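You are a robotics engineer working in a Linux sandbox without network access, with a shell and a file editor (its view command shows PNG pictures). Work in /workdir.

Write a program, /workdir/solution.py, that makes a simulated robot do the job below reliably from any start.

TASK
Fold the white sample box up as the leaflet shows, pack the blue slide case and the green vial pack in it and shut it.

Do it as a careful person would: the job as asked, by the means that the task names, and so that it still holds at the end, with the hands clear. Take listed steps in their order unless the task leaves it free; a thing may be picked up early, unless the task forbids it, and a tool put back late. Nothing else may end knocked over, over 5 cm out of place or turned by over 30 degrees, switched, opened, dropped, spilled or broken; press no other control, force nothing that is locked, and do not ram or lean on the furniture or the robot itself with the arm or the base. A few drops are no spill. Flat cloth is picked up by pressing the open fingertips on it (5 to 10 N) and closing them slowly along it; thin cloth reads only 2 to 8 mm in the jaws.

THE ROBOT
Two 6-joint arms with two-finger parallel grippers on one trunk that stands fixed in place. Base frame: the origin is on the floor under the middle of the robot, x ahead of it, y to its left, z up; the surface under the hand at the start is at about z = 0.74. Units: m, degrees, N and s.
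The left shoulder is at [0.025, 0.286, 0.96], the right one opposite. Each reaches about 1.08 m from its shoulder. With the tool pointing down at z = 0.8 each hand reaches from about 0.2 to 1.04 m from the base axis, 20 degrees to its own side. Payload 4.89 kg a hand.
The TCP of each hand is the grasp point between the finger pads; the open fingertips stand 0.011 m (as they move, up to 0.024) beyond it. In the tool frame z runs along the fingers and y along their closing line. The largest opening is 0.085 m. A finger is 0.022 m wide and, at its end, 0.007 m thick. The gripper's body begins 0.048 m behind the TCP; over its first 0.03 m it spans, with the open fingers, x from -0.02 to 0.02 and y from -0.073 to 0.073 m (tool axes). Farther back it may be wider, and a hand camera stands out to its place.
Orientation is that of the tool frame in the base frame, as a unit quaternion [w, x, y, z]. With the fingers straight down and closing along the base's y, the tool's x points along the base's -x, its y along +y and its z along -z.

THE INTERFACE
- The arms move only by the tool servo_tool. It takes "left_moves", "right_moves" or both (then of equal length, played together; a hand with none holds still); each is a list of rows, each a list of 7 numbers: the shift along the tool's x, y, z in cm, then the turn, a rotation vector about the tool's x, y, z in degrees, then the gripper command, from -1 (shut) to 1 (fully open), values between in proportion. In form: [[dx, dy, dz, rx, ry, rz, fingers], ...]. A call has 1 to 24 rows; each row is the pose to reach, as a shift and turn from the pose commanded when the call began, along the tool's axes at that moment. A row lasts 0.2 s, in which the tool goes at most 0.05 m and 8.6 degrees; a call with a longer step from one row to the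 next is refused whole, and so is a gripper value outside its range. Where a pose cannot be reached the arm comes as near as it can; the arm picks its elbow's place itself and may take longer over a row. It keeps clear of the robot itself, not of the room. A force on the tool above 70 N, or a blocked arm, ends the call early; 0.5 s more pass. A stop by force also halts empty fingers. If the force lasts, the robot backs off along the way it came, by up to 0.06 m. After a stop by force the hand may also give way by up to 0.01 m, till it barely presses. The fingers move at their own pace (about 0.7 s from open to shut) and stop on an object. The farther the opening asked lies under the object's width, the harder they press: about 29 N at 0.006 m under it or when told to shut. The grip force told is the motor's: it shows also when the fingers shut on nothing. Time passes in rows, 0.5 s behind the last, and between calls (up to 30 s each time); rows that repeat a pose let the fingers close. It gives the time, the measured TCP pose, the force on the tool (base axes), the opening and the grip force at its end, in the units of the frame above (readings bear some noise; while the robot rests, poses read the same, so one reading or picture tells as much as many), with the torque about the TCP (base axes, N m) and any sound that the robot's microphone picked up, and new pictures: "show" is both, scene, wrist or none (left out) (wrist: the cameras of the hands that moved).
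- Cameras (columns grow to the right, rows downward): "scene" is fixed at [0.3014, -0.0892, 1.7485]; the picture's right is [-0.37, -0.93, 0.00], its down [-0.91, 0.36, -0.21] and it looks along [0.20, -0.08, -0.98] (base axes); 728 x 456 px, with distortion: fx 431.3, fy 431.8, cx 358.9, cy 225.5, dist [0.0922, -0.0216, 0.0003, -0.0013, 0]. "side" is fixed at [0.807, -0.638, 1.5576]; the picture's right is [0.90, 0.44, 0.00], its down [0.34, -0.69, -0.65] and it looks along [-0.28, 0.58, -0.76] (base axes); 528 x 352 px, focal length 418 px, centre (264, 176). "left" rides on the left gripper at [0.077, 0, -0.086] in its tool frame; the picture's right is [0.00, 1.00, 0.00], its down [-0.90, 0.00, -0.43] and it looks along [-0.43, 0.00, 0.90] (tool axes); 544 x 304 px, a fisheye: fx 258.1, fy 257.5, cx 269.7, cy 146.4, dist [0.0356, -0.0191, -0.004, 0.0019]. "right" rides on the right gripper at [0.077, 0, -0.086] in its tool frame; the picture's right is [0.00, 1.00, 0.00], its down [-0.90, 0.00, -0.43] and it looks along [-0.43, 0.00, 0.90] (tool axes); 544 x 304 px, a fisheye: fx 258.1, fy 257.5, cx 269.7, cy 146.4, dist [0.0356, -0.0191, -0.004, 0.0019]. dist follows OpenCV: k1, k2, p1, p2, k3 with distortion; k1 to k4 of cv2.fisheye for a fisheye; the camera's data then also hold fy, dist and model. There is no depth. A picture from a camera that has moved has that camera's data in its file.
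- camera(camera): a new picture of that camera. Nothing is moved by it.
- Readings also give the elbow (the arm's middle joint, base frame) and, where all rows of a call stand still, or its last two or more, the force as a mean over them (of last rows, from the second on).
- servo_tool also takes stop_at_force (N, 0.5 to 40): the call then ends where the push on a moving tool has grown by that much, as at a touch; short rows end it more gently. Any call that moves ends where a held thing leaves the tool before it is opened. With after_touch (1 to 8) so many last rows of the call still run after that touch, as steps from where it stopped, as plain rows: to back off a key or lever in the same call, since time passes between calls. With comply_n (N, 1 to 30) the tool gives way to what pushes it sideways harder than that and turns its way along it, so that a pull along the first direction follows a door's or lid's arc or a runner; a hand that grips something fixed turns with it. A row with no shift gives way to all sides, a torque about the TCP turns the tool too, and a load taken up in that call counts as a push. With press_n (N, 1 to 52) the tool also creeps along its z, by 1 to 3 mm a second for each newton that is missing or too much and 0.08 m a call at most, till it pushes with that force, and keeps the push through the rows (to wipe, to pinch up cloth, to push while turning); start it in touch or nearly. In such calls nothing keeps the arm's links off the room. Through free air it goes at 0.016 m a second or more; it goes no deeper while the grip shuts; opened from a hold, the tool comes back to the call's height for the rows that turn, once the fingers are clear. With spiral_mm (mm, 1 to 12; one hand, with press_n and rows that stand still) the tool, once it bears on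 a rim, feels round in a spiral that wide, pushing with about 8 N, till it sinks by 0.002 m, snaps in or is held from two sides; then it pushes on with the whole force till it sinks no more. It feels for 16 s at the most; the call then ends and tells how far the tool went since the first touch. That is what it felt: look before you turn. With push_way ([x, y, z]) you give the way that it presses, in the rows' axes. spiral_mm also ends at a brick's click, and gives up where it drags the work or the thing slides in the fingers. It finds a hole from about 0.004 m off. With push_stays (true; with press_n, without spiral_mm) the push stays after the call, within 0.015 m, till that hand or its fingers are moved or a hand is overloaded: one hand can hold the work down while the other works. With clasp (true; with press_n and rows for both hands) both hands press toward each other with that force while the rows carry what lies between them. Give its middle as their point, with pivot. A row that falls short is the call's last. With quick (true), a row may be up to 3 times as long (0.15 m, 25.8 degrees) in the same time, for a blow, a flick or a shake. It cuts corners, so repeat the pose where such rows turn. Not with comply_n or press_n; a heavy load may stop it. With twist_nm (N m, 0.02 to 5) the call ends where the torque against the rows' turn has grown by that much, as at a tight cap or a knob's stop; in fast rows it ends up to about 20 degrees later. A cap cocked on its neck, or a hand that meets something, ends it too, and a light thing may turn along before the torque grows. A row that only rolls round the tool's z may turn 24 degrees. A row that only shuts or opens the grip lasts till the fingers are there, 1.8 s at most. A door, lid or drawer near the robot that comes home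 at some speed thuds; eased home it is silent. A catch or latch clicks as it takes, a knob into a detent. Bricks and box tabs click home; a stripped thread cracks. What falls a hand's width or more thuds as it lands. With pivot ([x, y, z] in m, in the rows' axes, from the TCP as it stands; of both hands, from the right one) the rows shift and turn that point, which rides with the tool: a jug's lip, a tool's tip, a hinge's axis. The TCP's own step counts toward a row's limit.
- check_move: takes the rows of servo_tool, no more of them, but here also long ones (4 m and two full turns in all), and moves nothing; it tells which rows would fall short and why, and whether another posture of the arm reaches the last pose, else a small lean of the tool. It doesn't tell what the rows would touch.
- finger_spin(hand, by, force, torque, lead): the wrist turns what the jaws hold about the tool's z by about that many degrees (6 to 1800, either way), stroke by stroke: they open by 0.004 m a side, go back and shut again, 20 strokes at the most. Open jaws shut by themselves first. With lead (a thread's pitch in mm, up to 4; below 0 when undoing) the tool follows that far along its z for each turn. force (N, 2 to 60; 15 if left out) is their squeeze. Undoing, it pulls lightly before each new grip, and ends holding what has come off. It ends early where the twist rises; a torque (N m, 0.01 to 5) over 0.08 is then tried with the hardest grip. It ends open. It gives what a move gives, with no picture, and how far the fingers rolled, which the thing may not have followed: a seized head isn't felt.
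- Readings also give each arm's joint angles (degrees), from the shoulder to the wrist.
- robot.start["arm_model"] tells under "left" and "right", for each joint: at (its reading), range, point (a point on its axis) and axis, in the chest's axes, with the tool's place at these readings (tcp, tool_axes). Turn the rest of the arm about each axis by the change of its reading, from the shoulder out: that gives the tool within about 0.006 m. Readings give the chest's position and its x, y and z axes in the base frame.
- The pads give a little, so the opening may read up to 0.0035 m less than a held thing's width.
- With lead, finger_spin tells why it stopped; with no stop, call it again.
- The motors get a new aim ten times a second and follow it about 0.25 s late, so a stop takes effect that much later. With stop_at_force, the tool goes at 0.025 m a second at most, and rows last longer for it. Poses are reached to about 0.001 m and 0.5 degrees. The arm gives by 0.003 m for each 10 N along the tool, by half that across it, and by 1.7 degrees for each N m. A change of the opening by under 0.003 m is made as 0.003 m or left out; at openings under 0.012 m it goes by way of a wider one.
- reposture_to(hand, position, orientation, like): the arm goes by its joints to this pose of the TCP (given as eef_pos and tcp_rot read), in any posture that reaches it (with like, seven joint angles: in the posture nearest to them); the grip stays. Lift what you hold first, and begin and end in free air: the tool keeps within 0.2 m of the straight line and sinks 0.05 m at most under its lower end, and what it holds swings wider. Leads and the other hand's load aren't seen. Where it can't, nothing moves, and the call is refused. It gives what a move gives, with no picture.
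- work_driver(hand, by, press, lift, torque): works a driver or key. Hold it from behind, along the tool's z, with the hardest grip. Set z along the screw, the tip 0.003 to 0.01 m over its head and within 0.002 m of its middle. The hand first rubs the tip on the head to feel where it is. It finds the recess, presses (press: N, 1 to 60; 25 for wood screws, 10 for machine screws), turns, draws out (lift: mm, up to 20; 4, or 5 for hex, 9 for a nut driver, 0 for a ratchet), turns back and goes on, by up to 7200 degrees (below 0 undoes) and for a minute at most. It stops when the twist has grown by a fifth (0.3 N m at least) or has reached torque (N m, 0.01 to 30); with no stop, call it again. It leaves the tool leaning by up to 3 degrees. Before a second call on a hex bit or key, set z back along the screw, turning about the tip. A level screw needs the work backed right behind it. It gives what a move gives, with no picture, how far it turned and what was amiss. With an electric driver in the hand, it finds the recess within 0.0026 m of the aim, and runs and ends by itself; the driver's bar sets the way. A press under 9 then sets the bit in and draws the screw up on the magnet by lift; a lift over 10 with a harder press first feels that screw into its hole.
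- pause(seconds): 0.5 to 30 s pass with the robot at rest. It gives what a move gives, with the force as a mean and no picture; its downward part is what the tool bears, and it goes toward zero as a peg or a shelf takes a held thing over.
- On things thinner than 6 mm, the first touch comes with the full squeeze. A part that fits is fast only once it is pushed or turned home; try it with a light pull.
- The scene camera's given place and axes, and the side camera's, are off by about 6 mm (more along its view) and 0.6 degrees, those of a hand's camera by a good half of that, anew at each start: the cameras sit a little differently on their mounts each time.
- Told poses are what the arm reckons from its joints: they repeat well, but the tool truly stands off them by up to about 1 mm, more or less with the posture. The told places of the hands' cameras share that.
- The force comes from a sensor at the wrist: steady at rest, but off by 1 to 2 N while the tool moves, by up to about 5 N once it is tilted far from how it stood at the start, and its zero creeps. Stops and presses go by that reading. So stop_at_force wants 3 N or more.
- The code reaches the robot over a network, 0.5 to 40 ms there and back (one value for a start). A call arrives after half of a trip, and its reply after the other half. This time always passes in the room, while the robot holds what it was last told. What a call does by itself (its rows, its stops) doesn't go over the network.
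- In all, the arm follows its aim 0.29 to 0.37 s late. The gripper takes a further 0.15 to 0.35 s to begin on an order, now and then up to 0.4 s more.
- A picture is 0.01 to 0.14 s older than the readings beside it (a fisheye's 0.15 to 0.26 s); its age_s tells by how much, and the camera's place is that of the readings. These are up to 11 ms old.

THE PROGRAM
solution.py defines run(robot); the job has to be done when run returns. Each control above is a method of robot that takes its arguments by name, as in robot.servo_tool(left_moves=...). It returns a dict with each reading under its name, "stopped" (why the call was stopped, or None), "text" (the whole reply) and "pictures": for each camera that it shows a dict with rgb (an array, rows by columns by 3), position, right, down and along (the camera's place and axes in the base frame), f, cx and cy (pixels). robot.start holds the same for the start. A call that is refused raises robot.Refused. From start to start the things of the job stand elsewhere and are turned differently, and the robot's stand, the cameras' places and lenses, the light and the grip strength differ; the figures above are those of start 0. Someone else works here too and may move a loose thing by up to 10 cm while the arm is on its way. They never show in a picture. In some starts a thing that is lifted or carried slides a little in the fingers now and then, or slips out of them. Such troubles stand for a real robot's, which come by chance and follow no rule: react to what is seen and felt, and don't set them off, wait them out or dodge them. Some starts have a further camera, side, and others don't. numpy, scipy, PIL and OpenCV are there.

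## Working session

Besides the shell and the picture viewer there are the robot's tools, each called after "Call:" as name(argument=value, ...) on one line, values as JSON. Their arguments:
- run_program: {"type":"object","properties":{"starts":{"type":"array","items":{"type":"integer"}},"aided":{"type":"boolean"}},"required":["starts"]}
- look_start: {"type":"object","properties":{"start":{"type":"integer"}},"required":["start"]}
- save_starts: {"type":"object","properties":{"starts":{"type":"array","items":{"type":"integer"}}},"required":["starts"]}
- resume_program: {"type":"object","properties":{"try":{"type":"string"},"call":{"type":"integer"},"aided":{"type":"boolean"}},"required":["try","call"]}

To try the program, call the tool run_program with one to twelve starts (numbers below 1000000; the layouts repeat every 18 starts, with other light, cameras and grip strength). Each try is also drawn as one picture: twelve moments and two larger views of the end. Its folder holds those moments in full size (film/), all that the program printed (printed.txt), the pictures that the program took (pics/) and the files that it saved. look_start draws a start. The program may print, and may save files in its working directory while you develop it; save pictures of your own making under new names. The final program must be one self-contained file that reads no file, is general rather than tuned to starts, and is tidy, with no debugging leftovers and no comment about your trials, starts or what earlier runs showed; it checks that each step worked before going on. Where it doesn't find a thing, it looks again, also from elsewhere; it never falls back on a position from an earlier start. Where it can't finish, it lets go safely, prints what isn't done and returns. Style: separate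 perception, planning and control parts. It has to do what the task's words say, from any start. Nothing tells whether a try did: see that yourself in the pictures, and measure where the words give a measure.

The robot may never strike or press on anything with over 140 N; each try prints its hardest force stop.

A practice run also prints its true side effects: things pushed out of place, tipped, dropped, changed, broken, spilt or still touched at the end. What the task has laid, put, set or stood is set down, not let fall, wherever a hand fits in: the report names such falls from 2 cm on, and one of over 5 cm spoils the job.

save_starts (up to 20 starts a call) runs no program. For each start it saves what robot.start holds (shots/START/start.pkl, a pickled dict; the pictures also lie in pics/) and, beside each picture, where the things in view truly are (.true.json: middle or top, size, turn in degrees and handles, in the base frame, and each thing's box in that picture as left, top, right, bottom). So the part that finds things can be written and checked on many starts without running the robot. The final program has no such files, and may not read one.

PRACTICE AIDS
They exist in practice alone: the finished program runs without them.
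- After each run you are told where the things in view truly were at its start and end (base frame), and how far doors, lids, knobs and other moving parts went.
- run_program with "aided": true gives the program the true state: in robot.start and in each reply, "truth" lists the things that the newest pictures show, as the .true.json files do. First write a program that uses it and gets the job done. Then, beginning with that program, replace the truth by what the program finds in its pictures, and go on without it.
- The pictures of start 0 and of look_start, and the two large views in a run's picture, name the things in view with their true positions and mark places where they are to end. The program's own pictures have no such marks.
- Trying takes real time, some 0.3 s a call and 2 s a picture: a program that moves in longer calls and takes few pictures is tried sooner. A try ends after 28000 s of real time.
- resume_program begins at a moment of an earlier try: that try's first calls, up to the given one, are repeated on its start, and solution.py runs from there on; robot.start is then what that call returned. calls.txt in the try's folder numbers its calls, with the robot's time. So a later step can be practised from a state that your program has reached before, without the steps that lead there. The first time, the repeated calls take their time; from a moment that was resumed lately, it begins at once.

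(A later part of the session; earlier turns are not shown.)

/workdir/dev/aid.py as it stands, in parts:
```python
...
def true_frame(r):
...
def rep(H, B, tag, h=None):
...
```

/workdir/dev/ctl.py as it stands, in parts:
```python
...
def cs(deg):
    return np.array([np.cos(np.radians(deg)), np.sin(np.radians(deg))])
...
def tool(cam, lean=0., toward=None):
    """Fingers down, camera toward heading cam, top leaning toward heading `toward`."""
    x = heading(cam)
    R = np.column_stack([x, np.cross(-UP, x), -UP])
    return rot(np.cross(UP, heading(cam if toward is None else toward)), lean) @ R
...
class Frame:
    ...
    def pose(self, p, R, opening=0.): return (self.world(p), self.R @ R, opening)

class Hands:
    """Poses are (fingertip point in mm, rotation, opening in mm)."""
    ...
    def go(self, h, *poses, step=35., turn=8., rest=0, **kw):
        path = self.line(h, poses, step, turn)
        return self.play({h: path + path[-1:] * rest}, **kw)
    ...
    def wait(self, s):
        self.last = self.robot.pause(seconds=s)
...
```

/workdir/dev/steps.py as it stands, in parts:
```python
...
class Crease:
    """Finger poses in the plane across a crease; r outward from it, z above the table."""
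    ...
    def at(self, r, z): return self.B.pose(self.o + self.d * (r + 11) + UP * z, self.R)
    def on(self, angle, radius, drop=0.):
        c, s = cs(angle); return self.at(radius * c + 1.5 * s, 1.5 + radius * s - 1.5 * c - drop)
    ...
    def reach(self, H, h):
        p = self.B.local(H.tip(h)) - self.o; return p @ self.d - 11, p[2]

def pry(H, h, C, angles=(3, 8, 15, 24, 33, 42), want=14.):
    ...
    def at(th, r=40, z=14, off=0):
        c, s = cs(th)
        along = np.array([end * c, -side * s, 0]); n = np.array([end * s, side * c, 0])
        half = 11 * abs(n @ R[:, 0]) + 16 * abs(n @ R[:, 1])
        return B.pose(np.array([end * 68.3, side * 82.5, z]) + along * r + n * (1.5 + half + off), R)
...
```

```bash
cd /workdir && ls && cat mk.sh && cat dev/ctl.py dev/aid.py dev/steps.py dev/e7.py
```

```text
__pycache__
dev
mk.sh
pics
runs
shots
solution.py
start0
#!/bin/sh
cd /workdir; cat dev/ctl.py dev/aid.py dev/steps.py dev/$1.py > solution.py; python3 -m py_compile solution.py
import numpy as np, cv2
from scipy.spatial.transform import Rotation as Rot

UP = np.array([0., 0., 1.])
def unit(v):
    v = np.asarray(v, float); return v / np.linalg.norm(v)
def rot(axis, deg):
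    return Rot.from_rotvec(unit(axis) * np.radians(deg)).as_matrix()
def cs(deg):
    return np.array([np.cos(np.radians(deg)), np.sin(np.radians(deg))])
def heading(deg):
    return np.array([*cs(deg), 0.])
def tool(cam, lean=0., toward=None):
    """Fingers down, camera toward heading cam, top leaning toward heading `toward`."""
    x = heading(cam)
    R = np.column_stack([x, np.cross(-UP, x), -UP])
    return rot(np.cross(UP, heading(cam if toward is None else toward)), lean) @ R
def tip_reach(opening):
    return 23.7 - 56.9 + np.sqrt(57.15 ** 2 - (opening / 2 - 5.5) ** 2)

class Frame:
    def __init__(self, x, y, yaw, z=740.):
        self.o = np.array([x, y, z], float); self.yaw = yaw; self.R = rot(UP, yaw)
    def world(self, p): return self.o + np.asarray(p, float) @ self.R.T
    def local(self, p): return (np.asarray(p, float) - self.o) @ self.R
    def pose(self, p, R, opening=0.): return (self.world(p), self.R @ R, opening)

class Hands:
    """Poses are (fingertip point in mm, rotation, opening in mm)."""
    def __init__(self, robot):
        self.robot = robot; self.last = robot.start
        self.aim = {h: self.tcp(h) for h in ('left', 'right')}
        self.opening = {h: (0. if self.width(h) < 2 else min(85., self.width(h))) for h in self.aim}
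        self.unsure = {h: False for h in self.aim}
    def tcp(self, h):
        w, x, y, z = self.last[h + '_tcp_rot']
        return np.array(self.last[h + '_eef_pos']) * 1000, Rot.from_quat([x, y, z, w]).as_matrix()
    def tip(self, h):
        p, R = self.tcp(h); return p + R[:, 2] * tip_reach(self.opening[h])
    def now(self, h):
        p, R = self.aim[h]; return (p + R[:, 2] * tip_reach(self.opening[h]), R, self.opening[h])
    def force(self, h): return np.array(self.last.get(h + '_mean force', self.last[h + '_contact_force']))
    def width(self, h): return self.last[h + '_width'] * 1000
    def line(self, h, poses, step=35., turn=8.):
        p0, R0, _ = self.now(h); out = []
        for p, R, w in poses:
            rv = Rot.from_matrix(R0.T @ R).as_rotvec()
            n = max(1, int(np.ceil(max(np.linalg.norm(p - p0) / step, np.degrees(np.linalg.norm(rv)) / turn) - 1e-6)))
            out += [(p0 + (p - p0) * k / n, R0 @ Rot.from_rotvec(rv * k / n).as_matrix(), w) for k in range(1, n + 1)]
            p0, R0 = p, R
        return out
    def play(self, paths, show=None, **kw):
        n = max(map(len, paths.values()))
        paths = {h: p + [p[-1]] * (n - len(p)) for h, p in paths.items()}
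        for i in range(0, n, 24):
            args = dict(kw)
            for h, path in paths.items():
                p0, R0 = self.aim[h]; rows = []
                for p, R, w in path[i:i + 24]:
                    p = p - R[:, 2] * tip_reach(w)
                    rows.append([float(a) for a in (*(R0.T @ (p - p0) / 10), *Rot.from_matrix(R0.T @ R).as_rotvec(degrees=True), np.clip(w / 42.5 - 1, -1, 1))])
                args[h + '_moves'] = rows; self.aim[h] = (p, R); self.opening[h] = w
            if show and i + 24 >= n: args['show'] = show
            self.last = self.robot.servo_tool(**args)
            for h in paths:
                gap = np.linalg.norm(self.tcp(h)[0] - self.aim[h][0])
                free = np.linalg.norm(self.force(h)) < 2.5
                if self.last['stopped'] or 'press_n' in kw or gap > 15:
                    if 'press_n' not in kw and 'stop_at_force' not in kw: print('!!', h, round(gap, 1), self.last['stopped'], self.last['text'].split('chest axes')[1][50:])
                    self.aim[h] = self.tcp(h); self.unsure[h] = True
                elif free and (self.unsure[h] or gap > 2):
                    self.aim[h] = self.tcp(h); self.unsure[h] = False
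            if self.last['stopped']: break
        return self.last
    def go(self, h, *poses, step=35., turn=8., rest=0, **kw):
        path = self.line(h, poses, step, turn)
        return self.play({h: path + path[-1:] * rest}, **kw)
    def both(self, left, right, step=35., turn=8., **kw):
        return self.play({'left': self.line('left', left, step, turn), 'right': self.line('right', right, step, turn)}, **kw)
    def shift(self, h, d, **kw):
        p, R, w = self.now(h); return self.go(h, (p + np.asarray(d, float), R, w), **kw)
    def wait(self, s):
        self.last = self.robot.pause(seconds=s)
    def press(self, h, newtons, stays=True):
        R = self.aim[h][1]
        return self.go(h, self.now(h), rest=4, press_n=newtons, push_stays=stays, push_way=[float(a) for a in R.T @ -UP])

SHORT = {'left side': 'Ls', 'right side': 'Rs', 'left front ear': 'Lfe', 'right front ear': 'Rfe', 'left back ear': 'Lbe', 'right back ear': 'Rbe', 'front wall': 'fw', 'wall top': 'wt', 'inner wall': 'iw', 'back wall': 'bw', 'lid': 'lid', 'left lid wing': 'Lw', 'right lid wing': 'Rw', 'lid flap': 'flap'}
def truth(r):
    return {t['name'].replace('white sample box', '').strip() or 'box': t for t in r.get('truth', [])}
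def true_frame(r):
    T = truth(r); b = T['box']; c = np.array(b['centre']) * 1000
    ax = {'left side': (-0.0, 81.4), 'right side': (0, -81.4), 'back wall': (71.7, 0), 'front wall': (-71.7, 0)}
    P = [(np.zeros(2), c[:2])] + [(np.array(v), np.array(T[k]['pivot'][:2]) * 1000) for k, v in ax.items() if k in T]
    if 'lid' in T and abs(T.get('back wall', {'now': 0})['now']) < 2 and abs(T['lid']['now']) < 2: P.append((np.array([186.2, 0]), np.array(T['lid']['centre'][:2]) * 1000))
    a = np.array([p[0] for p in P]); w = np.array([p[1] for p in P]); am, wm = a.mean(0), w.mean(0); a = a - am; w = w - wm
    yaw = np.degrees(np.arctan2(np.sum(a[:, 0] * w[:, 1] - a[:, 1] * w[:, 0]), np.sum(a * w))) if len(P) > 2 else b['yaw'] + 90
    o = wm - rot(UP, yaw)[:2, :2] @ am
    return Frame(o[0], o[1], yaw)
def rep(H, B, tag, h=None):
    r = H.last; T = truth(r)
    s = f"{r['time']:.0f} {tag}:"
    if h: s += f" tip {np.round(B.local(H.tip(h)), 1).tolist()} F {np.round(H.force(h) @ B.R, 1).tolist()}"
    if 'box' in T:
        s += ' | ' + ' '.join(f"{v} {T[k]['now']:.0f}" for k, v in SHORT.items() if k in T and abs(T[k]['now']) > 1)
        s += f" | box {np.round(B.local(np.array(T['box']['centre']) * 1000)).astype(int).tolist()} {(T['box']['yaw'] + 90 - B.yaw + 180) % 360 - 180:.0f} t{T['box']['tilt']}"
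    extra = [l for l in r['text'].split('\n') if 'sound' in l or 'hear' in l or 'click' in l]
    print(s, *extra)

def hold(H, B, h, u, v, toward, lean=35, newtons=38, z=3):
    R = tool(toward, lean)
    H.go(h, B.pose((u, v, 70), R), B.pose((u, v, z + 10), R))
    H.press(h, newtons)

def release(H, h, rise=60):
    H.shift(h, (0, 0, rise))

class Crease:
    """Finger poses in the plane across a crease; r outward from it, z above the table."""
    def __init__(self, B, hinge, out, length, R):
        self.B, self.o, self.d, self.length, self.R = B, np.array([*hinge, 0.]), heading(out), length, R
    def at(self, r, z): return self.B.pose(self.o + self.d * (r + 11) + UP * z, self.R)
    def on(self, angle, radius, drop=0.):
        c, s = cs(angle); return self.at(radius * c + 1.5 * s, 1.5 + radius * s - 1.5 * c - drop)
    def push(self, H, h, angle):
        c, s = cs(angle); return H.force(h) @ self.B.R @ (self.d * c + UP * s)
    def reach(self, H, h):
        p = self.B.local(H.tip(h)) - self.o; return p @ self.d - 11, p[2]

def pry(H, h, C, angles=(3, 8, 15, 24, 33, 42), want=14.):
    B = C.B
    H.go(h, C.at(C.length + 7, 70), C.at(C.length + 7, 5))
    H.go(h, C.at(C.length + 7, -4), step=2, stop_at_force=3)
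    z0 = C.reach(H, h)[1] - 0.3
    r = C.length + 1
    for _ in range(9):
        H.go(h, C.at(r, z0), step=3, rest=1)
        f = C.push(H, h, 0)
        if f > want - 2: break
        r -= np.clip((want - f) * 0.33, 0.7, 3.5)
    edge = C.reach(H, h)[0]
    rep(H, B, f'edge {edge:.1f} r {r:.1f} z0 {z0:.1f}', h)
    C.o = C.o + C.d * (edge - C.length); r += C.length - edge
    last = 0; log = []
    for a in angles:
        H.go(h, C.on((a + last) / 2, r, -z0), C.on(a, r, -z0)); last = a
        f = C.push(H, h, a); log.append(round(f, 1))
        if f < 2: break
        r -= np.clip((want - f) * 0.3, -2, 2.5)
    rep(H, B, f'pried {log}', h)
    return f >= 2

def fold_panel(H, h, C, top, hold_s=5):
    L = C.length; push_r = L - 11
    pry(H, h, C)
    H.go(h, C.on(38, L + 2), C.at(L + 6, 0.6 * L), C.at(L + 6, 2.5)); rep(H, C.B, 'rest', h)
    path = [C.on(a, L - 2, np.interp(a, [14, 35, 90], [9, 9, 11])) for a in np.arange(14, 90, 8.)]
    back = [C.on(a, push_r) for a in np.linspace(90, top, int((top - 90) / 8) + 2)]
    H.go(h, *path, *back, rest=1)
    H.wait(hold_s); rep(H, C.B, 'folded', h)
    H.go(h, *back[::-1], C.at(20, push_r), C.at(20, 70)); rep(H, C.B, 'let go', h)

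def fold_ear(H, B, h, end, side, R, top=138, hold_s=3):
    """end: -1 front, +1 back; side: +1 left, -1 right."""
    def at(th, r=40, z=14, off=0):
        c, s = cs(th)
        along = np.array([end * c, -side * s, 0]); n = np.array([end * s, side * c, 0])
        half = 11 * abs(n @ R[:, 0]) + 16 * abs(n @ R[:, 1])
        return B.pose(np.array([end * 68.3, side * 82.5, z]) + along * r + n * (1.5 + half + off), R)
    H.go(h, at(0, z=70, off=14), at(0, off=14))
    arc = [at(t) for t in np.linspace(0, top, 15)]
    for k in (3, 6, 9, 12):
        H.go(h, *arc[k - 3:k]); rep(H, B, 'ear', h)
    H.go(h, *arc[12:])
    H.wait(hold_s); rep(H, B, 'ear held', h)
    H.go(h, *arc[::-1][:9], at(55, z=70)); rep(H, B, 'ear free', h)
def run(robot):
    H = Hands(robot); B = true_frame(robot.start)
    RL = tool(-90)
    H.both([B.pose((50, 60, 260), RL)], [B.pose((300, -50, 200), tool(0, 35))], show='both')
    B = true_frame(H.last)
    H.go('left', B.pose((-60, 100, 120), RL))
    hold(H, B, 'right', 25, 0, 0); rep(H, B, 'hold', 'right')
    fold_panel(H, 'left', Crease(B, (-10, 81.4), 90, 48.6, RL), 138)
    H.go('left', B.pose((-60, 100, 80), RL), B.pose((-60, -100, 80), RL))
    fold_panel(H, 'left', Crease(B, (-10, -81.4), -90, 48.6, RL), 138)
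    fold_ear(H, B, 'left', -1, -1, RL)
    fold_ear(H, B, 'left', -1, 1, RL)
    H.go('left', B.pose((-200, 0, 100), tool(180)))
    rep(H, B, 'end')
```

```bash
cd /workdir && cat dev/cam.py && ls runs/010_start3 runs/010_start3/pics | head -50 && ls shots/3 shots/3/pics && cat shots/3/pics/*scene.true.json | head -120
```

```text
import numpy as np, cv2, json
def project(c, P):
    P = np.asarray(P, float) - np.asarray(c['position'])
    x, y, z = P @ np.asarray(c['right']), P @ np.asarray(c['down']), P @ np.asarray(c['along'])
    fx, fy = c['f'], c.get('fy', c['f'])
    if c.get('model') == 'fisheye':
        r = np.hypot(x, y); th = np.arctan2(r, z); k = c['dist']; t2 = th * th
        s = th * (1 + t2 * (k[0] + t2 * (k[1] + t2 * (k[2] + t2 * k[3])))) / np.maximum(r, 1e-9)
        a, b = x * s, y * s
    else:
        a, b = x / z, y / z
        if c.get('dist') is not None:
            k1, k2, p1, p2, k3 = c['dist']; r2 = a * a + b * b
            s = 1 + r2 * (k1 + r2 * (k2 + r2 * k3))
            a, b = a * s + 2 * p1 * a * b + p2 * (r2 + 2 * a * a), b * s + p1 * (r2 + 2 * b * b) + 2 * p2 * a * b
    return np.stack([c['cx'] + fx * a, c['cy'] + fy * b], -1)
def load(path):
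    c = json.load(open(path + '.json')); c['rgb'] = cv2.imread(path + '.png')[..., ::-1].copy(); return c
def rectify(c, centre, yaw, ur, vr, res, z):
    u = np.arange(ur[0], ur[1], res); v = np.arange(vr[1], vr[0], -res)
    U, V = np.meshgrid(u, v); a = np.radians(yaw)
    P = np.stack([centre[0] + U * np.cos(a) - V * np.sin(a), centre[1] + U * np.sin(a) + V * np.cos(a), np.full_like(U, z)], -1)
    px = project(c, P).astype(np.float32)
    return cv2.remap(c['rgb'], px[..., 0], px[..., 1], cv2.INTER_CUBIC)
runs/010_start3:
calls.txt
film
film.png
pics
printed.txt
solution.py

runs/010_start3/pics:
000_left.json
000_left.png
000_right.json
000_right.png
000_scene.json
000_scene.png
000_side.json
000_side.png
001_left.json
001_left.png
001_right.json
001_right.png
001_scene.json
001_scene.png
shots/3:
pics
start.pkl

shots/3/pics:
000_left.json
000_left.png
000_left.true.json
000_right.json
000_right.png
000_right.true.json
000_scene.json
000_scene.png
000_scene.true.json
000_side.json
000_side.png
000_side.true.json
{"time_s": 0.0, "things": [{"name": "white sample box", "centre": [0.56, -0.013, 0.741], "size": [0.163, 0.143, 0.003], "yaw": 177.0, "tilt": 0, "foot_top_z": [0.74, 0.743], "box": [302, 174, 376, 249]}, {"name": "blue slide case", "centre": [0.461, 0.237, 0.749], "size": [0.089, 0.039, 0.018], "yaw": 159.0, "tilt": 0, "foot_top_z": [0.74, 0.758], "box": [264, 270, 284, 306]}, {"name": "white sample box inside", "top": [0.56, -0.015, 0.743], "size": [0.136, 0.106], "yaw": 177.0}, {"name": "green vial pack", "centre": [0.355, -0.183, 0.749], "size": [0.1, 0.05, 0.018], "yaw": -153.0, "tilt": 0, "foot_top_z": [0.74, 0.758], "box": [410, 226, 453, 261]}, {"name": "white sample box left lid wing", "centre": [0.646, -0.206, 0.741], "handles": [[0.659, -0.218, 0.741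]], "moves": "turns", "axis": [-0.05, -1.0, 0.0], "pivot": [0.628, -0.203, 0.741], "now": 0.0, "shut_open": [90.0, 0.0], "box": [366, 138, 404, 166]}, {"name": "white sample box inner wall", "centre": [0.567, 0.137, 0.741], "handles": [[0.568, 0.153, 0.741]], "moves": "turns", "axis": [1.0, -0.05, 0.0], "pivot": [0.566, 0.113, 0.741], "now": 0.0, "shut_open": [90.0, 0.0], "box": [270, 206, 310, 264]}, {"name": "white sample box lid", "centre": [0.551, -0.199, 0.741], "moves": "turns", "axis": [-1.0, 0.05, 0.0], "pivot": [0.554, -0.132, 0.741], "now": 0.0, "shut_open": [90.0, 0.0], "box": [365, 147, 434, 215]}, {"name": "white sample box lid flap", "centre": [0.547, -0.285, 0.741], "handles": [[0.546, -0.297, 0.741]], "moves": "turns", "axis": [-1.0, 0.05, 0.0], "pivot": [0.548, -0.265, 0.741], "now": 0.0, "shut_open": [90.0, 0.0], "box": [408, 146, 443, 192]}, {"name": "white sample box wall top", "centre": [0.566, 0.11, 0.741], "moves": "turns", "axis": [1.0, -0.05, 0.0], "pivot": [0.565, 0.107, 0.741], "now": -0.0, "shut_open": [90.0, 0.0], "box": [285, 205, 312, 257]}, {"name": "white sample box left back ear", "centre": [0.66, -0.113, 0.741], "handles": [[0.65, -0.133, 0.741]], "moves": "turns", "axis": [-1.0, 0.05, 0.0], "pivot": [0.663, -0.086, 0.741], "now": 0.0, "shut_open": [90.0, 0.0], "box": [341, 154, 364, 173]}, {"name": "white sample box back wall", "centre": [0.555, -0.109, 0.741], "moves": "turns", "axis": [-1.0, 0.05, 0.0], "pivot": [0.556, -0.084, 0.741], "now": -0.0, "shut_open": [90.0, 0.0], "box": [349, 166, 391, 225]}, {"name": "white sample box front wall", "centre": [0.564, 0.083, 0.741], "moves": "turns", "axis": [1.0, -0.05, 0.0], "pivot": [0.563, 0.059, 0.741], "now": -0.0, "shut_open": [90.0, 0.0], "box": [286, 196, 329, 257]}, {"name": "white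 sample box right lid wing", "centre": [0.456, -0.197, 0.741], "handles": [[0.441, -0.208, 0.741]], "moves": "turns", "axis": [0.05, 1.0, 0.0], "pivot": [0.474, -0.195, 0.741], "now": 0.0, "shut_open": [90.0, 0.0], "box": [393, 195, 433, 220]}, {"name": "white sample box left front ear", "centre": [0.67, 0.079, 0.741], "handles": [[0.661, 0.103, 0.741]], "moves": "turns", "axis": [1.0, -0.05, 0.0], "pivot": [0.669, 0.05, 0.741], "now": -0.0, "shut_open": [90.0, 0.0], "box": [278, 182, 303, 204]}, {"name": "white sample box right front ear", "centre": [0.459, 0.089, 0.741], "handles": [[0.464, 0.112, 0.741]], "moves": "turns", "axis": [1.0, -0.05, 0.0], "pivot": [0.457, 0.06, 0.741], "now": -0.0, "shut_open": [90.0, 0.0], "box": [310, 249, 338, 270]}, {"name": "white sample box left side", "centre": [0.665, -0.018, 0.741], "moves": "turns", "axis": [-0.05, -1.0, 0.0], "pivot": [0.641, -0.017, 0.741], "now": -0.0, "shut_open": [90.0, 0.0], "box": [296, 159, 348, 195]}]}
```

View /workdir/runs/010_start3/film.png

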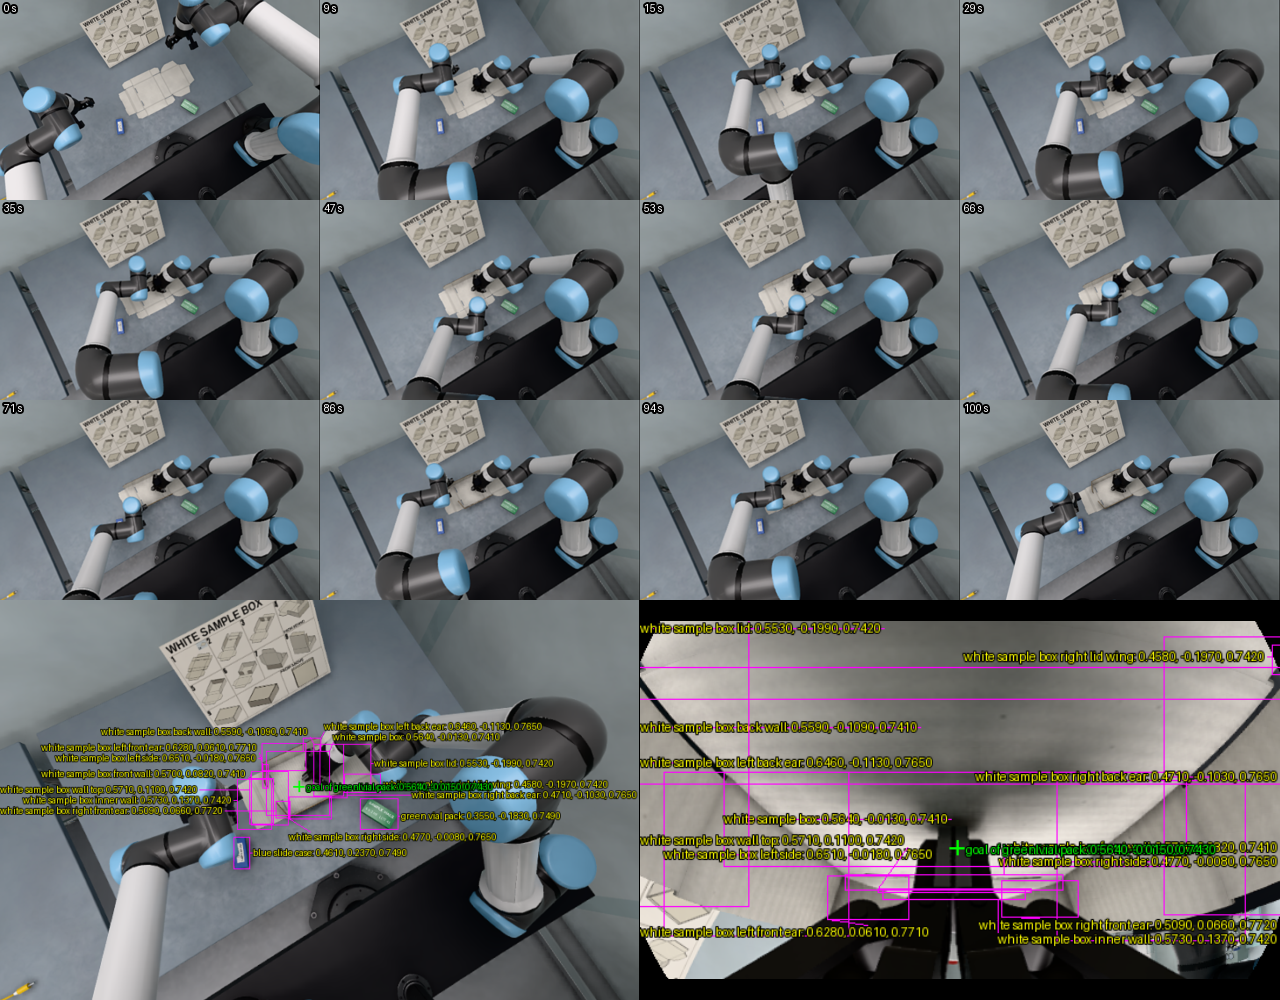

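```bash
cd /workdir && cat runs/010_start3/printed.txt | cut -c1-220 | tail -40; ls runs; ls dev; cat runs/010_start3/calls.txt | tail -5 | cut -c1-200
```

```text
10 hold: tip [24.8, 0.2, 8.6] F [2.4, -5.5, 24.5] |  | box [0, 0, 1] -0 t0
17 edge 48.2 r 42.6 z0 0.0: tip [-9.4, 140.6, 0.3] F [1.1, 13.9, -0.1] |  | box [0, 0, 1] -0 t0
24 pried [np.float64(14.4), np.float64(11.4), np.float64(13.2), np.float64(12.6), np.float64(13.3), np.float64(13.0)]: tip [-9.8, 129.9, 31.0] F [-0.3, 13.2, 4.8] | Ls 39 | box [0, 0, 1] -0 t0
25 rest: tip [-9.6, 147.5, 1.4] F [-0.3, -0.1, 0.1] | Ls 15 | box [0, 0, 1] -0 t0
35 folded: tip [-10.2, 66.7, 29.2] F [-0.2, 4.5, 1.4] | Ls 135 Lfe -2 Lbe -2 | box [-1, 0, 1] -0 t0
37 let go: tip [-10.0, 112.0, 70.0] F [0.0, 0.0, 0.0] | Ls 79 Lfe -1 Lbe -1 | box [-1, 0, 1] -0 t0
48 edge 46.6 r 41.8 z0 0.2: tip [-10.6, -139.0, 0.2] F [-1.1, -12.3, 5.4] | Ls 79 Lfe -1 Lbe -1 | box [0, 1, 1] -0 t0
55 pried [np.float64(10.0), np.float64(10.3), np.float64(11.0), np.float64(13.7), np.float64(13.6), np.float64(15.5)]: tip [-11.1, -127.7, 26.9] F [-3.8, -16.1, 5.3] | Ls 79 Rs 34 Lfe -1 Lbe -1 | box [0, 5, 1] -0 t0
56 rest: tip [-10.3, -144.4, 2.1] F [-0.1, -0.0, 0.3] | Ls 79 Rs 11 Lfe -1 Lbe -1 | box [0, 5, 1] -0 t0
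66 folded: tip [-10.1, -63.3, 28.4] F [1.0, -2.4, 2.7] | Ls 79 Rs 134 Lfe -1 Lbe -1 | box [0, 5, 1] -0 t0
68 let go: tip [-10.3, -110.0, 69.1] F [0.7, 0.1, -0.3] | Ls 79 Rs 78 Lfe -1 Lbe -1 | box [0, 5, 1] -0 t0
71 ear: tip [-112.0, -85.6, 13.2] F [0.4, -1.0, 0.4] | Ls 79 Rs 86 Lfe -1 Rfe 9 Lbe -1 | box [0, 5, 1] -0 t0
72 ear: tip [-110.7, -66.6, 12.7] F [-0.1, -1.3, -0.5] | Ls 79 Rs 91 Lfe -1 Rfe 31 Lbe -1 | box [0, 5, 1] -0 t0
74 ear: tip [-95.5, -47.1, 13.6] F [-1.0, -0.0, 0.2] | Ls 79 Rs 92 Lfe -1 Rfe 70 Lbe -1 | box [0, 5, 1] -0 t0
75 ear: tip [-75.4, -38.0, 13.7] F [-1.1, -0.3, 0.1] | Ls 79 Rs 90 Lfe -1 Rfe 104 Lbe -1 | box [0, 5, 1] -0 t0
80 ear held: tip [-53.1, -40.5, 13.6] F [-0.2, 0.3, -0.1] | Ls 79 Rs 79 Lfe -1 Rfe 132 Lbe -1 | box [0, 4, 1] -0 t0
82 ear free: tip [-108.7, -61.6, 69.4] F [0.2, -0.1, -0.3] | Ls 79 Rs 76 Lfe -1 Rfe 75 Lbe -1 | box [0, 4, 1] -0 t0
86 ear: tip [-112.9, 85.2, 12.5] F [0.3, 1.4, -0.2] | Ls 90 Rs 76 Lfe 20 Rfe 75 Lbe -1 | box [0, 4, 1] -0 t0
87 ear: tip [-110.8, 65.9, 12.7] F [-0.4, 1.2, 0.1] | Ls 92 Rs 76 Lfe 43 Rfe 75 Lbe -1 | box [0, 4, 1] -0 t0
88 ear: tip [-95.4, 47.3, 12.9] F [-0.5, 0.4, 0.4] | Ls 91 Rs 76 Lfe 73 Rfe 75 Lbe -1 | box [0, 4, 1] -0 t0
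89 ear: tip [-75.5, 38.3, 13.2] F [-0.7, -0.0, 0.2] | Ls 90 Rs 76 Lfe 99 Rfe 75 Lbe -1 | box [0, 4, 1] -0 t0
94 ear held: tip [-53.4, 40.5, 13.2] F [-0.4, -0.1, 0.4] | Ls 83 Rs 76 Lfe 124 Rfe 75 Lbe -1 | box [0, 4, 1] -0 t0
97 ear free: tip [-109.2, 60.9, 69.1] F [0.6, -0.2, -0.1] | Ls 78 Rs 76 Lfe 70 Rfe 75 Lbe -1 | box [0, 4, 1] -0 t0
100 end: | Ls 78 Rs 76 Lfe 70 Rfe 75 Lbe -1 | box [0, 4, 1] -0 t0
002_start0
003_start0
004_start0
005_start0
006_start0
007_start0
008_start3
009_start3
010_start3
a.png
aid.py
b.png
base.py
cam.py
ctl.py
e1.py
e2.py
e3.py
e4.py
e5.py
e6.py
e7.py
e8.py
m0.png
m1.png
m2.png
r.py
r2.py
steps.py
49 89.4 s servo_tool
50 90.7 s servo_tool
51 94.2 s pause
52 97.0 s servo_tool
53 100.0 s servo_tool
```

```bash
cd /workdir && sed -i 's/log.append(round(f, 1))/log.append(round(float(f), 1))/' dev/steps.py && cat > dev/e9.py <<'EOF'
def straddle(B, u, z, lean, opening):
    """Pose with the outer fingertip's inner edge at (u, z)."""
    c, s = cs(lean)
    return B.pose((u + c * opening / 2, 0, z + s * opening / 2), tool(-90, lean, 180), opening)

def run(robot):
    H = Hands(robot); B = true_frame(robot.start); h = 'left'
    C = Crease(B, (-71.8, 0), 180, 101.2, tool(180))
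    pry(H, h, C, angles=(2, 6, 12, 19, 27, 35, 43, 51), want=8)
    L = C.length
    H.go(h, C.on(47, L + 3), C.at(L + 8, 0.6 * L), C.at(L + 8, 15), show='both'); rep(H, B, 'rest', h)
    for a0 in (20, 44, 68):
        H.go(h, *[C.on(a, L - 3, 14) for a in (a0, a0 + 8, a0 + 16)]); rep(H, B, 'up', h)
    H.go(h, C.on(90, 85)); H.wait(2); rep(H, B, 'up', h)
    H.go(h, C.at(30, 80), C.at(95, 75), show='both'); rep(H, B, 'free', h)
EOF
./mk.sh e9
```

```text
(no output)
```

Call:
resume_program(try="010_start3", call=53, aided=true)

```text
start 3: the program ran to its end; ended at 123 s after 19 calls; force stops 0; side effects: sp box is still touched; picture: runs/011_start3/film.png
truly, at the start (base frame, m): white sample box middle [0.56, -0.013, 0.741], turned 177.0 degrees; blue slide case middle [0.461, 0.237, 0.749], turned 159.0 degrees; white sample box inside top [0.56, -0.015, 0.743], turned 177.0 degrees; green vial pack middle [0.355, -0.183, 0.749], turned -153.0 degrees; white sample box left lid wing middle [0.646, -0.206, 0.741], turned to 0.0 degrees (shut 90.0, open 0.0); white sample box inner wall middle [0.567, 0.137, 0.741], turned to 0.0 degrees (shut 90.0, open 0.0); white sample box lid middle [0.551, -0.199, 0.741], turned to 0.0 degrees (shut 90.0, open 0.0); white sample box lid flap middle [0.547, -0.285, 0.741], turned to 0.0 degrees (shut 90.0, open 0.0); white sample box wall top middle [0.566, 0.11, 0.741], turned to -0.0 degrees (shut 90.0, open 0.0); white sample box left back ear middle [0.66, -0.113, 0.741], turned to 0.0 degrees (shut 90.0, open 0.0); white sample box back wall middle [0.555, -0.109, 0.741], turned to -0.0 degrees (shut 90.0, open 0.0); white sample box front wall middle [0.564, 0.083, 0.741], turned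 to -0.0 degrees (shut 90.0, open 0.0); white sample box right lid wing middle [0.456, -0.197, 0.741], turned to 0.0 degrees (shut 90.0, open 0.0); white sample box left front ear middle [0.67, 0.079, 0.741], turned to -0.0 degrees (shut 90.0, open 0.0); white sample box right front ear middle [0.459, 0.089, 0.741], turned to -0.0 degrees (shut 90.0, open 0.0); white sample box left side middle [0.665, -0.018, 0.741], turned to -0.0 degrees (shut 90.0, open 0.0)
truly, at the end (base frame, m): white sample box middle [0.564, -0.013, 0.741], turned 177.0 degrees; blue slide case middle [0.461, 0.237, 0.749], turned 159.0 degrees; white sample box inside top [0.564, -0.015, 0.743], turned 177.0 degrees; green vial pack middle [0.355, -0.183, 0.749], turned -153.0 degrees; white sample box back wall middle [0.558, -0.109, 0.741], turned to 0.3 degrees (shut 90.0, open 0.0); white sample box right side middle [0.477, -0.008, 0.765], turned to 75.6 degrees (shut 90.0, open 0.0); white sample box left side middle [0.651, -0.019, 0.765], turned to 77.7 degrees (shut 90.0, open 0.0); white sample box inner wall middle [0.573, 0.136, 0.745], turned to -1.5 degrees (shut 90.0, open 0.0); white sample box right back ear middle [0.471, -0.103, 0.765], turned to -0.3 degrees (shut 90.0, open 0.0); white sample box left back ear middle [0.646, -0.114, 0.765], turned to -1.2 degrees (shut 90.0, open 0.0); white sample box wall top middle [0.571, 0.109, 0.744], turned to -0.8 degrees (shut 90.0, open 0.0); white sample box front wall middle [0.57, 0.082, 0.743], turned to 3.3 degrees (shut 90.0, open 0.0); white sample box right front ear middle [0.509, 0.066, 0.772], turned to 75.1 degrees (shut 90.0, open 0.0); white sample box left front ear middle [0.628, 0.061, 0.771], turned to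 70.3 degrees (shut 90.0, open 0.0); white sample box lid middle [0.553, -0.199, 0.742], turned to -0.2 degrees (shut 90.0, open 0.0); white sample box right lid wing middle [0.458, -0.197, 0.742], turned to -0.0 degrees (shut 90.0, open 0.0)
truly, parts that move: white sample box left lid wing turns from 90 (shut) to 0 (open) degrees: 0 at the start, 0 to 0 on the way, -0 at the end; white sample box inner wall turns from 90 (shut) to 0 (open) degrees: 0 at the start, -1.5 to 13.2 on the way, -1.5 at the end; white sample box lid turns from 90 (shut) to 0 (open) degrees: 0 at the start, -0.2 to 0 on the way, -0.2 at the end; white sample box lid flap turns from 90 (shut) to 0 (open) degrees: 0 at the start, 0 to 0 on the way, 0 at the end; white sample box wall top turns from 90 (shut) to 0 (open) degrees: -0 at the start, -0.8 to 14.5 on the way, -0.8 at the end; white sample box left back ear turns from 90 (shut) to 0 (open) degrees: 0 at the start, -1.9 to 0.1 on the way, -1.2 at the end; white sample box back wall turns from 90 (shut) to 0 (open) degrees: -0 at the start, -0 to 0.3 on the way, 0.3 at the end; white sample box front wall turns from 90 (shut) to 0 (open) degrees: -0 at the start, -0 to 20.8 on the way, 3.3 at the end
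106 edge 100.5 r 98.2 z0 -0.2: tip [-183.3, 0.1, 0.4] F [-8.3, -1.5, 3.0] | Ls 78 Rs 76 Lfe 70 Rfe 75 Lbe -1 | box [0, 0, 1] 0 t0
113 pried [7.9, 6.8, 7.1, 7.1, 5.4, 6.4, 0.2]: tip [-153.1, 0.4, 66.2] F [-0.2, 0.2, 0.0] | Ls 78 Rs 76 Lfe 70 Rfe 75 Lbe -1 fw 3 iw -2 | box [0, 0, 1] 0 t0
115 rest: tip [-191.3, -0.6, 15.0] F [0.5, -0.1, 0.5] | Ls 78 Rs 76 Lfe 70 Rfe 75 Lbe -1 fw 3 iw -2 | box [0, 0, 1] 0 t0
116 up: tip [-162.5, -0.5, 43.6] F [-0.0, 0.2, -0.2] | Ls 78 Rs 76 Lfe 70 Rfe 75 Lbe -1 fw 3 iw -2 | box [0, 0, 1] 0 t0
118 up: tip [-133.4, 0.5, 71.8] F [-0.1, -0.1, -0.1] | Ls 78 Rs 76 Lfe 70 Rfe 75 Lbe -1 fw 3 iw -2 | box [0, 0, 1] 0 t0
119 up: tip [-94.3, 0.4, 84.9] F [-0.2, -0.0, 0.1] | Ls 78 Rs 76 Lfe 70 Rfe 75 Lbe -1 fw 3 iw -2 | box [0, 0, 1] 0 t0
122 up: tip [-84.2, 0.2, 86.5] F [0.2, 0.2, -0.1] | Ls 78 Rs 76 Lfe 70 Rfe 75 Lbe -1 fw 3 iw -2 | box [0, 0, 1] 0 t0
123 free: tip [-177.6, 0.2, 74.9] F [0.5, 0.0, 0.1] | Ls 78 Rs 76 Lfe 70 Rfe 75 Lbe -1 fw 3 iw -2 | box [0, 0, 1] 0 t0
```

```bash
cd /workdir && cat > dev/e9.py <<'EOF'
def pry2(H, h, C, top, newtons, step=6.):
    B = C.B; L = C.length
    H.go(h, C.at(L + 7, 70), C.at(L + 7, 5))
    H.go(h, C.at(L + 7, -4), step=2, stop_at_force=3)
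    z0 = C.reach(H, h)[1] - 0.3
    way = [float(a) for a in H.aim[h][1].T @ B.R @ -C.d]
    H.go(h, C.at(L + 4, z0), rest=5, press_n=newtons, push_way=way)
    rep(H, B, 'edge', h)
    edge = C.reach(H, h)[0]
    C.o = C.o + C.d * (edge - L)
    n = int(np.radians(top) * L / step) + 1
    H.go(h, C.on(0, L, -z0), *[C.on(a, L, -z0) for a in np.linspace(0, top, n + 1)[1:]], press_n=newtons, push_way=way)
    rep(H, B, 'pried', h)
    print(H.last['text'].split('chest axes')[1][50:])

def run(robot):
    H = Hands(robot); B = true_frame(robot.start); h = 'left'
    C = Crease(B, (-71.8, 0), 180, 101.2, tool(180))
    pry2(H, h, C, 36, 10)
    L = C.length
    H.wait(1); rep(H, B, 'wait', h)
    H.go(h, C.on(30, L + 3), C.at(L + 12, 0.4 * L), C.at(L + 12, 15), show='both'); rep(H, B, 'rest', h)
EOF
./mk.sh e9
```

```text
(no output)
```

Call:
resume_program(try="010_start3", call=53, aided=true)

```text
start 3: the program ran to its end; ended at 110 s after 6 calls; force stops 0; side effects: sp box is still touched; picture: runs/012_start3/film.png
truly, at the start (base frame, m): white sample box middle [0.56, -0.013, 0.741], turned 177.0 degrees; blue slide case middle [0.461, 0.237, 0.749], turned 159.0 degrees; white sample box inside top [0.56, -0.015, 0.743], turned 177.0 degrees; green vial pack middle [0.355, -0.183, 0.749], turned -153.0 degrees; white sample box left lid wing middle [0.646, -0.206, 0.741], turned to 0.0 degrees (shut 90.0, open 0.0); white sample box inner wall middle [0.567, 0.137, 0.741], turned to 0.0 degrees (shut 90.0, open 0.0); white sample box lid middle [0.551, -0.199, 0.741], turned to 0.0 degrees (shut 90.0, open 0.0); white sample box lid flap middle [0.547, -0.285, 0.741], turned to 0.0 degrees (shut 90.0, open 0.0); white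 sample box wall top middle [0.566, 0.11, 0.741], turned to -0.0 degrees (shut 90.0, open 0.0); white sample box left back ear middle [0.66, -0.113, 0.741], turned to 0.0 degrees (shut 90.0, open 0.0); white sample box back wall middle [0.555, -0.109, 0.741], turned to -0.0 degrees (shut 90.0, open 0.0); white sample box front wall middle [0.564, 0.083, 0.741], turned to -0.0 degrees (shut 90.0, open 0.0); white sample box right lid wing middle [0.456, -0.197, 0.741], turned to 0.0 degrees (shut 90.0, open 0.0); white sample box left front ear middle [0.67, 0.079, 0.741], turned to -0.0 degrees (shut 90.0, open 0.0); white sample box right front ear middle [0.459, 0.089, 0.741], turned to -0.0 degrees (shut 90.0, open 0.0); white sample box left side middle [0.665, -0.018, 0.741], turned to -0.0 degrees (shut 90.0, open 0.0)
truly, at the end (base frame, m): white sample box middle [0.564, -0.013, 0.741], turned 177.0 degrees; blue slide case middle [0.461, 0.237, 0.749], turned 159.0 degrees; white sample box inside top [0.564, -0.015, 0.743], turned 177.0 degrees; green vial pack middle [0.355, -0.183, 0.749], turned -153.0 degrees; white sample box inner wall middle [0.573, 0.136, 0.742], turned to -0.2 degrees (shut 90.0, open 0.0); white sample box back wall middle [0.559, -0.109, 0.741], turned to 0.3 degrees (shut 90.0, open 0.0); white sample box wall top middle [0.571, 0.11, 0.742], turned to -0.2 degrees (shut 90.0, open 0.0); white sample box right side middle [0.477, -0.008, 0.765], turned to 75.6 degrees (shut 90.0, open 0.0); white sample box left side middle [0.651, -0.018, 0.765], turned to 77.7 degrees (shut 90.0, open 0.0); white sample box right back ear middle [0.471, -0.103, 0.765], turned to -0.3 degrees (shut 90.0, open 0.0); white sample box left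 back ear middle [0.646, -0.114, 0.765], turned to -1.2 degrees (shut 90.0, open 0.0); white sample box front wall middle [0.57, 0.082, 0.742], turned to 0.7 degrees (shut 90.0, open 0.0); white sample box right front ear middle [0.508, 0.066, 0.772], turned to 75.1 degrees (shut 90.0, open 0.0); white sample box left front ear middle [0.628, 0.061, 0.771], turned to 70.3 degrees (shut 90.0, open 0.0); white sample box lid middle [0.553, -0.199, 0.742], turned to -0.2 degrees (shut 90.0, open 0.0); white sample box right lid wing middle [0.458, -0.197, 0.742], turned to -0.0 degrees (shut 90.0, open 0.0)
truly, parts that move: white sample box left lid wing turns from 90 (shut) to 0 (open) degrees: 0 at the start, 0 to 0 on the way, 0 at the end; white sample box inner wall turns from 90 (shut) to 0 (open) degrees: 0 at the start, -0.2 to 0 on the way, -0.2 at the end; white sample box lid turns from 90 (shut) to 0 (open) degrees: 0 at the start, -0.2 to 0 on the way, -0.2 at the end; white sample box lid flap turns from 90 (shut) to 0 (open) degrees: 0 at the start, 0 to 0 on the way, 0 at the end; white sample box wall top turns from 90 (shut) to 0 (open) degrees: -0 at the start, -0.2 to 0.1 on the way, -0.2 at the end; white sample box left back ear turns from 90 (shut) to 0 (open) degrees: 0 at the start, -1.2 to 0 on the way, -1.2 at the end; white sample box back wall turns from 90 (shut) to 0 (open) degrees: -0 at the start, -0 to 0.3 on the way, 0.3 at the end; white sample box front wall turns from 90 (shut) to 0 (open) degrees: -0 at the start, -0 to 0.7 on the way, 0.7 at the end
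105 edge: tip [-183.2, 0.8, 0.4] F [-7.7, -0.6, 2.6] | Ls 78 Rs 76 Lfe 70 Rfe 75 Lbe -1 | box [0, 0, 1] 0 t0
108 pried: tip [-158.9, -0.1, 59.5] F [0.1, -0.3, -0.1] | Ls 78 Rs 76 Lfe 70 Rfe 75 Lbe -1 | box [0, 0, 1] 0 t0
07, 0.0001, 1.0]]
109 wait: tip [-158.7, -0.0, 59.3] F [0.1, -0.2, -0.2] | Ls 78 Rs 76 Lfe 70 Rfe 75 Lbe -1 | box [0, 0, 1] 0 t0
110 rest: tip [-195.0, 0.3, 14.7] F [0.3, 0.1, 0.4] | Ls 78 Rs 76 Lfe 70 Rfe 75 Lbe -1 | box [0, 0, 1] 0 t0
```

```bash
cd /workdir && python3 - <<'EOF'
s=open('dev/steps.py').read()
s=s.replace("        if f < 2: break\n","        if VERBOSE: rep(H, B, f'  a {a} r {r:.1f}', h)\n        if f < 2: break\n")
s="\nVERBOSE = True\n"+s
open('dev/steps.py','w').write(s)
EOF
cat > dev/e9.py <<'EOF'
def run(robot):
    H = Hands(robot); B = true_frame(robot.start); h = 'left'
    C = Crease(B, (-71.8, 0), 180, 101.2, tool(180))
    pry(H, h, C, angles=(2, 7, 14, 21, 28, 35, 42), want=11)
    L = C.length
    H.go(h, C.on(30, L + 3), C.at(L + 12, 0.4 * L), C.at(L + 12, 15), show='both'); rep(H, B, 'rest', h)
EOF
./mk.sh e9
```

```text
(no output)
```

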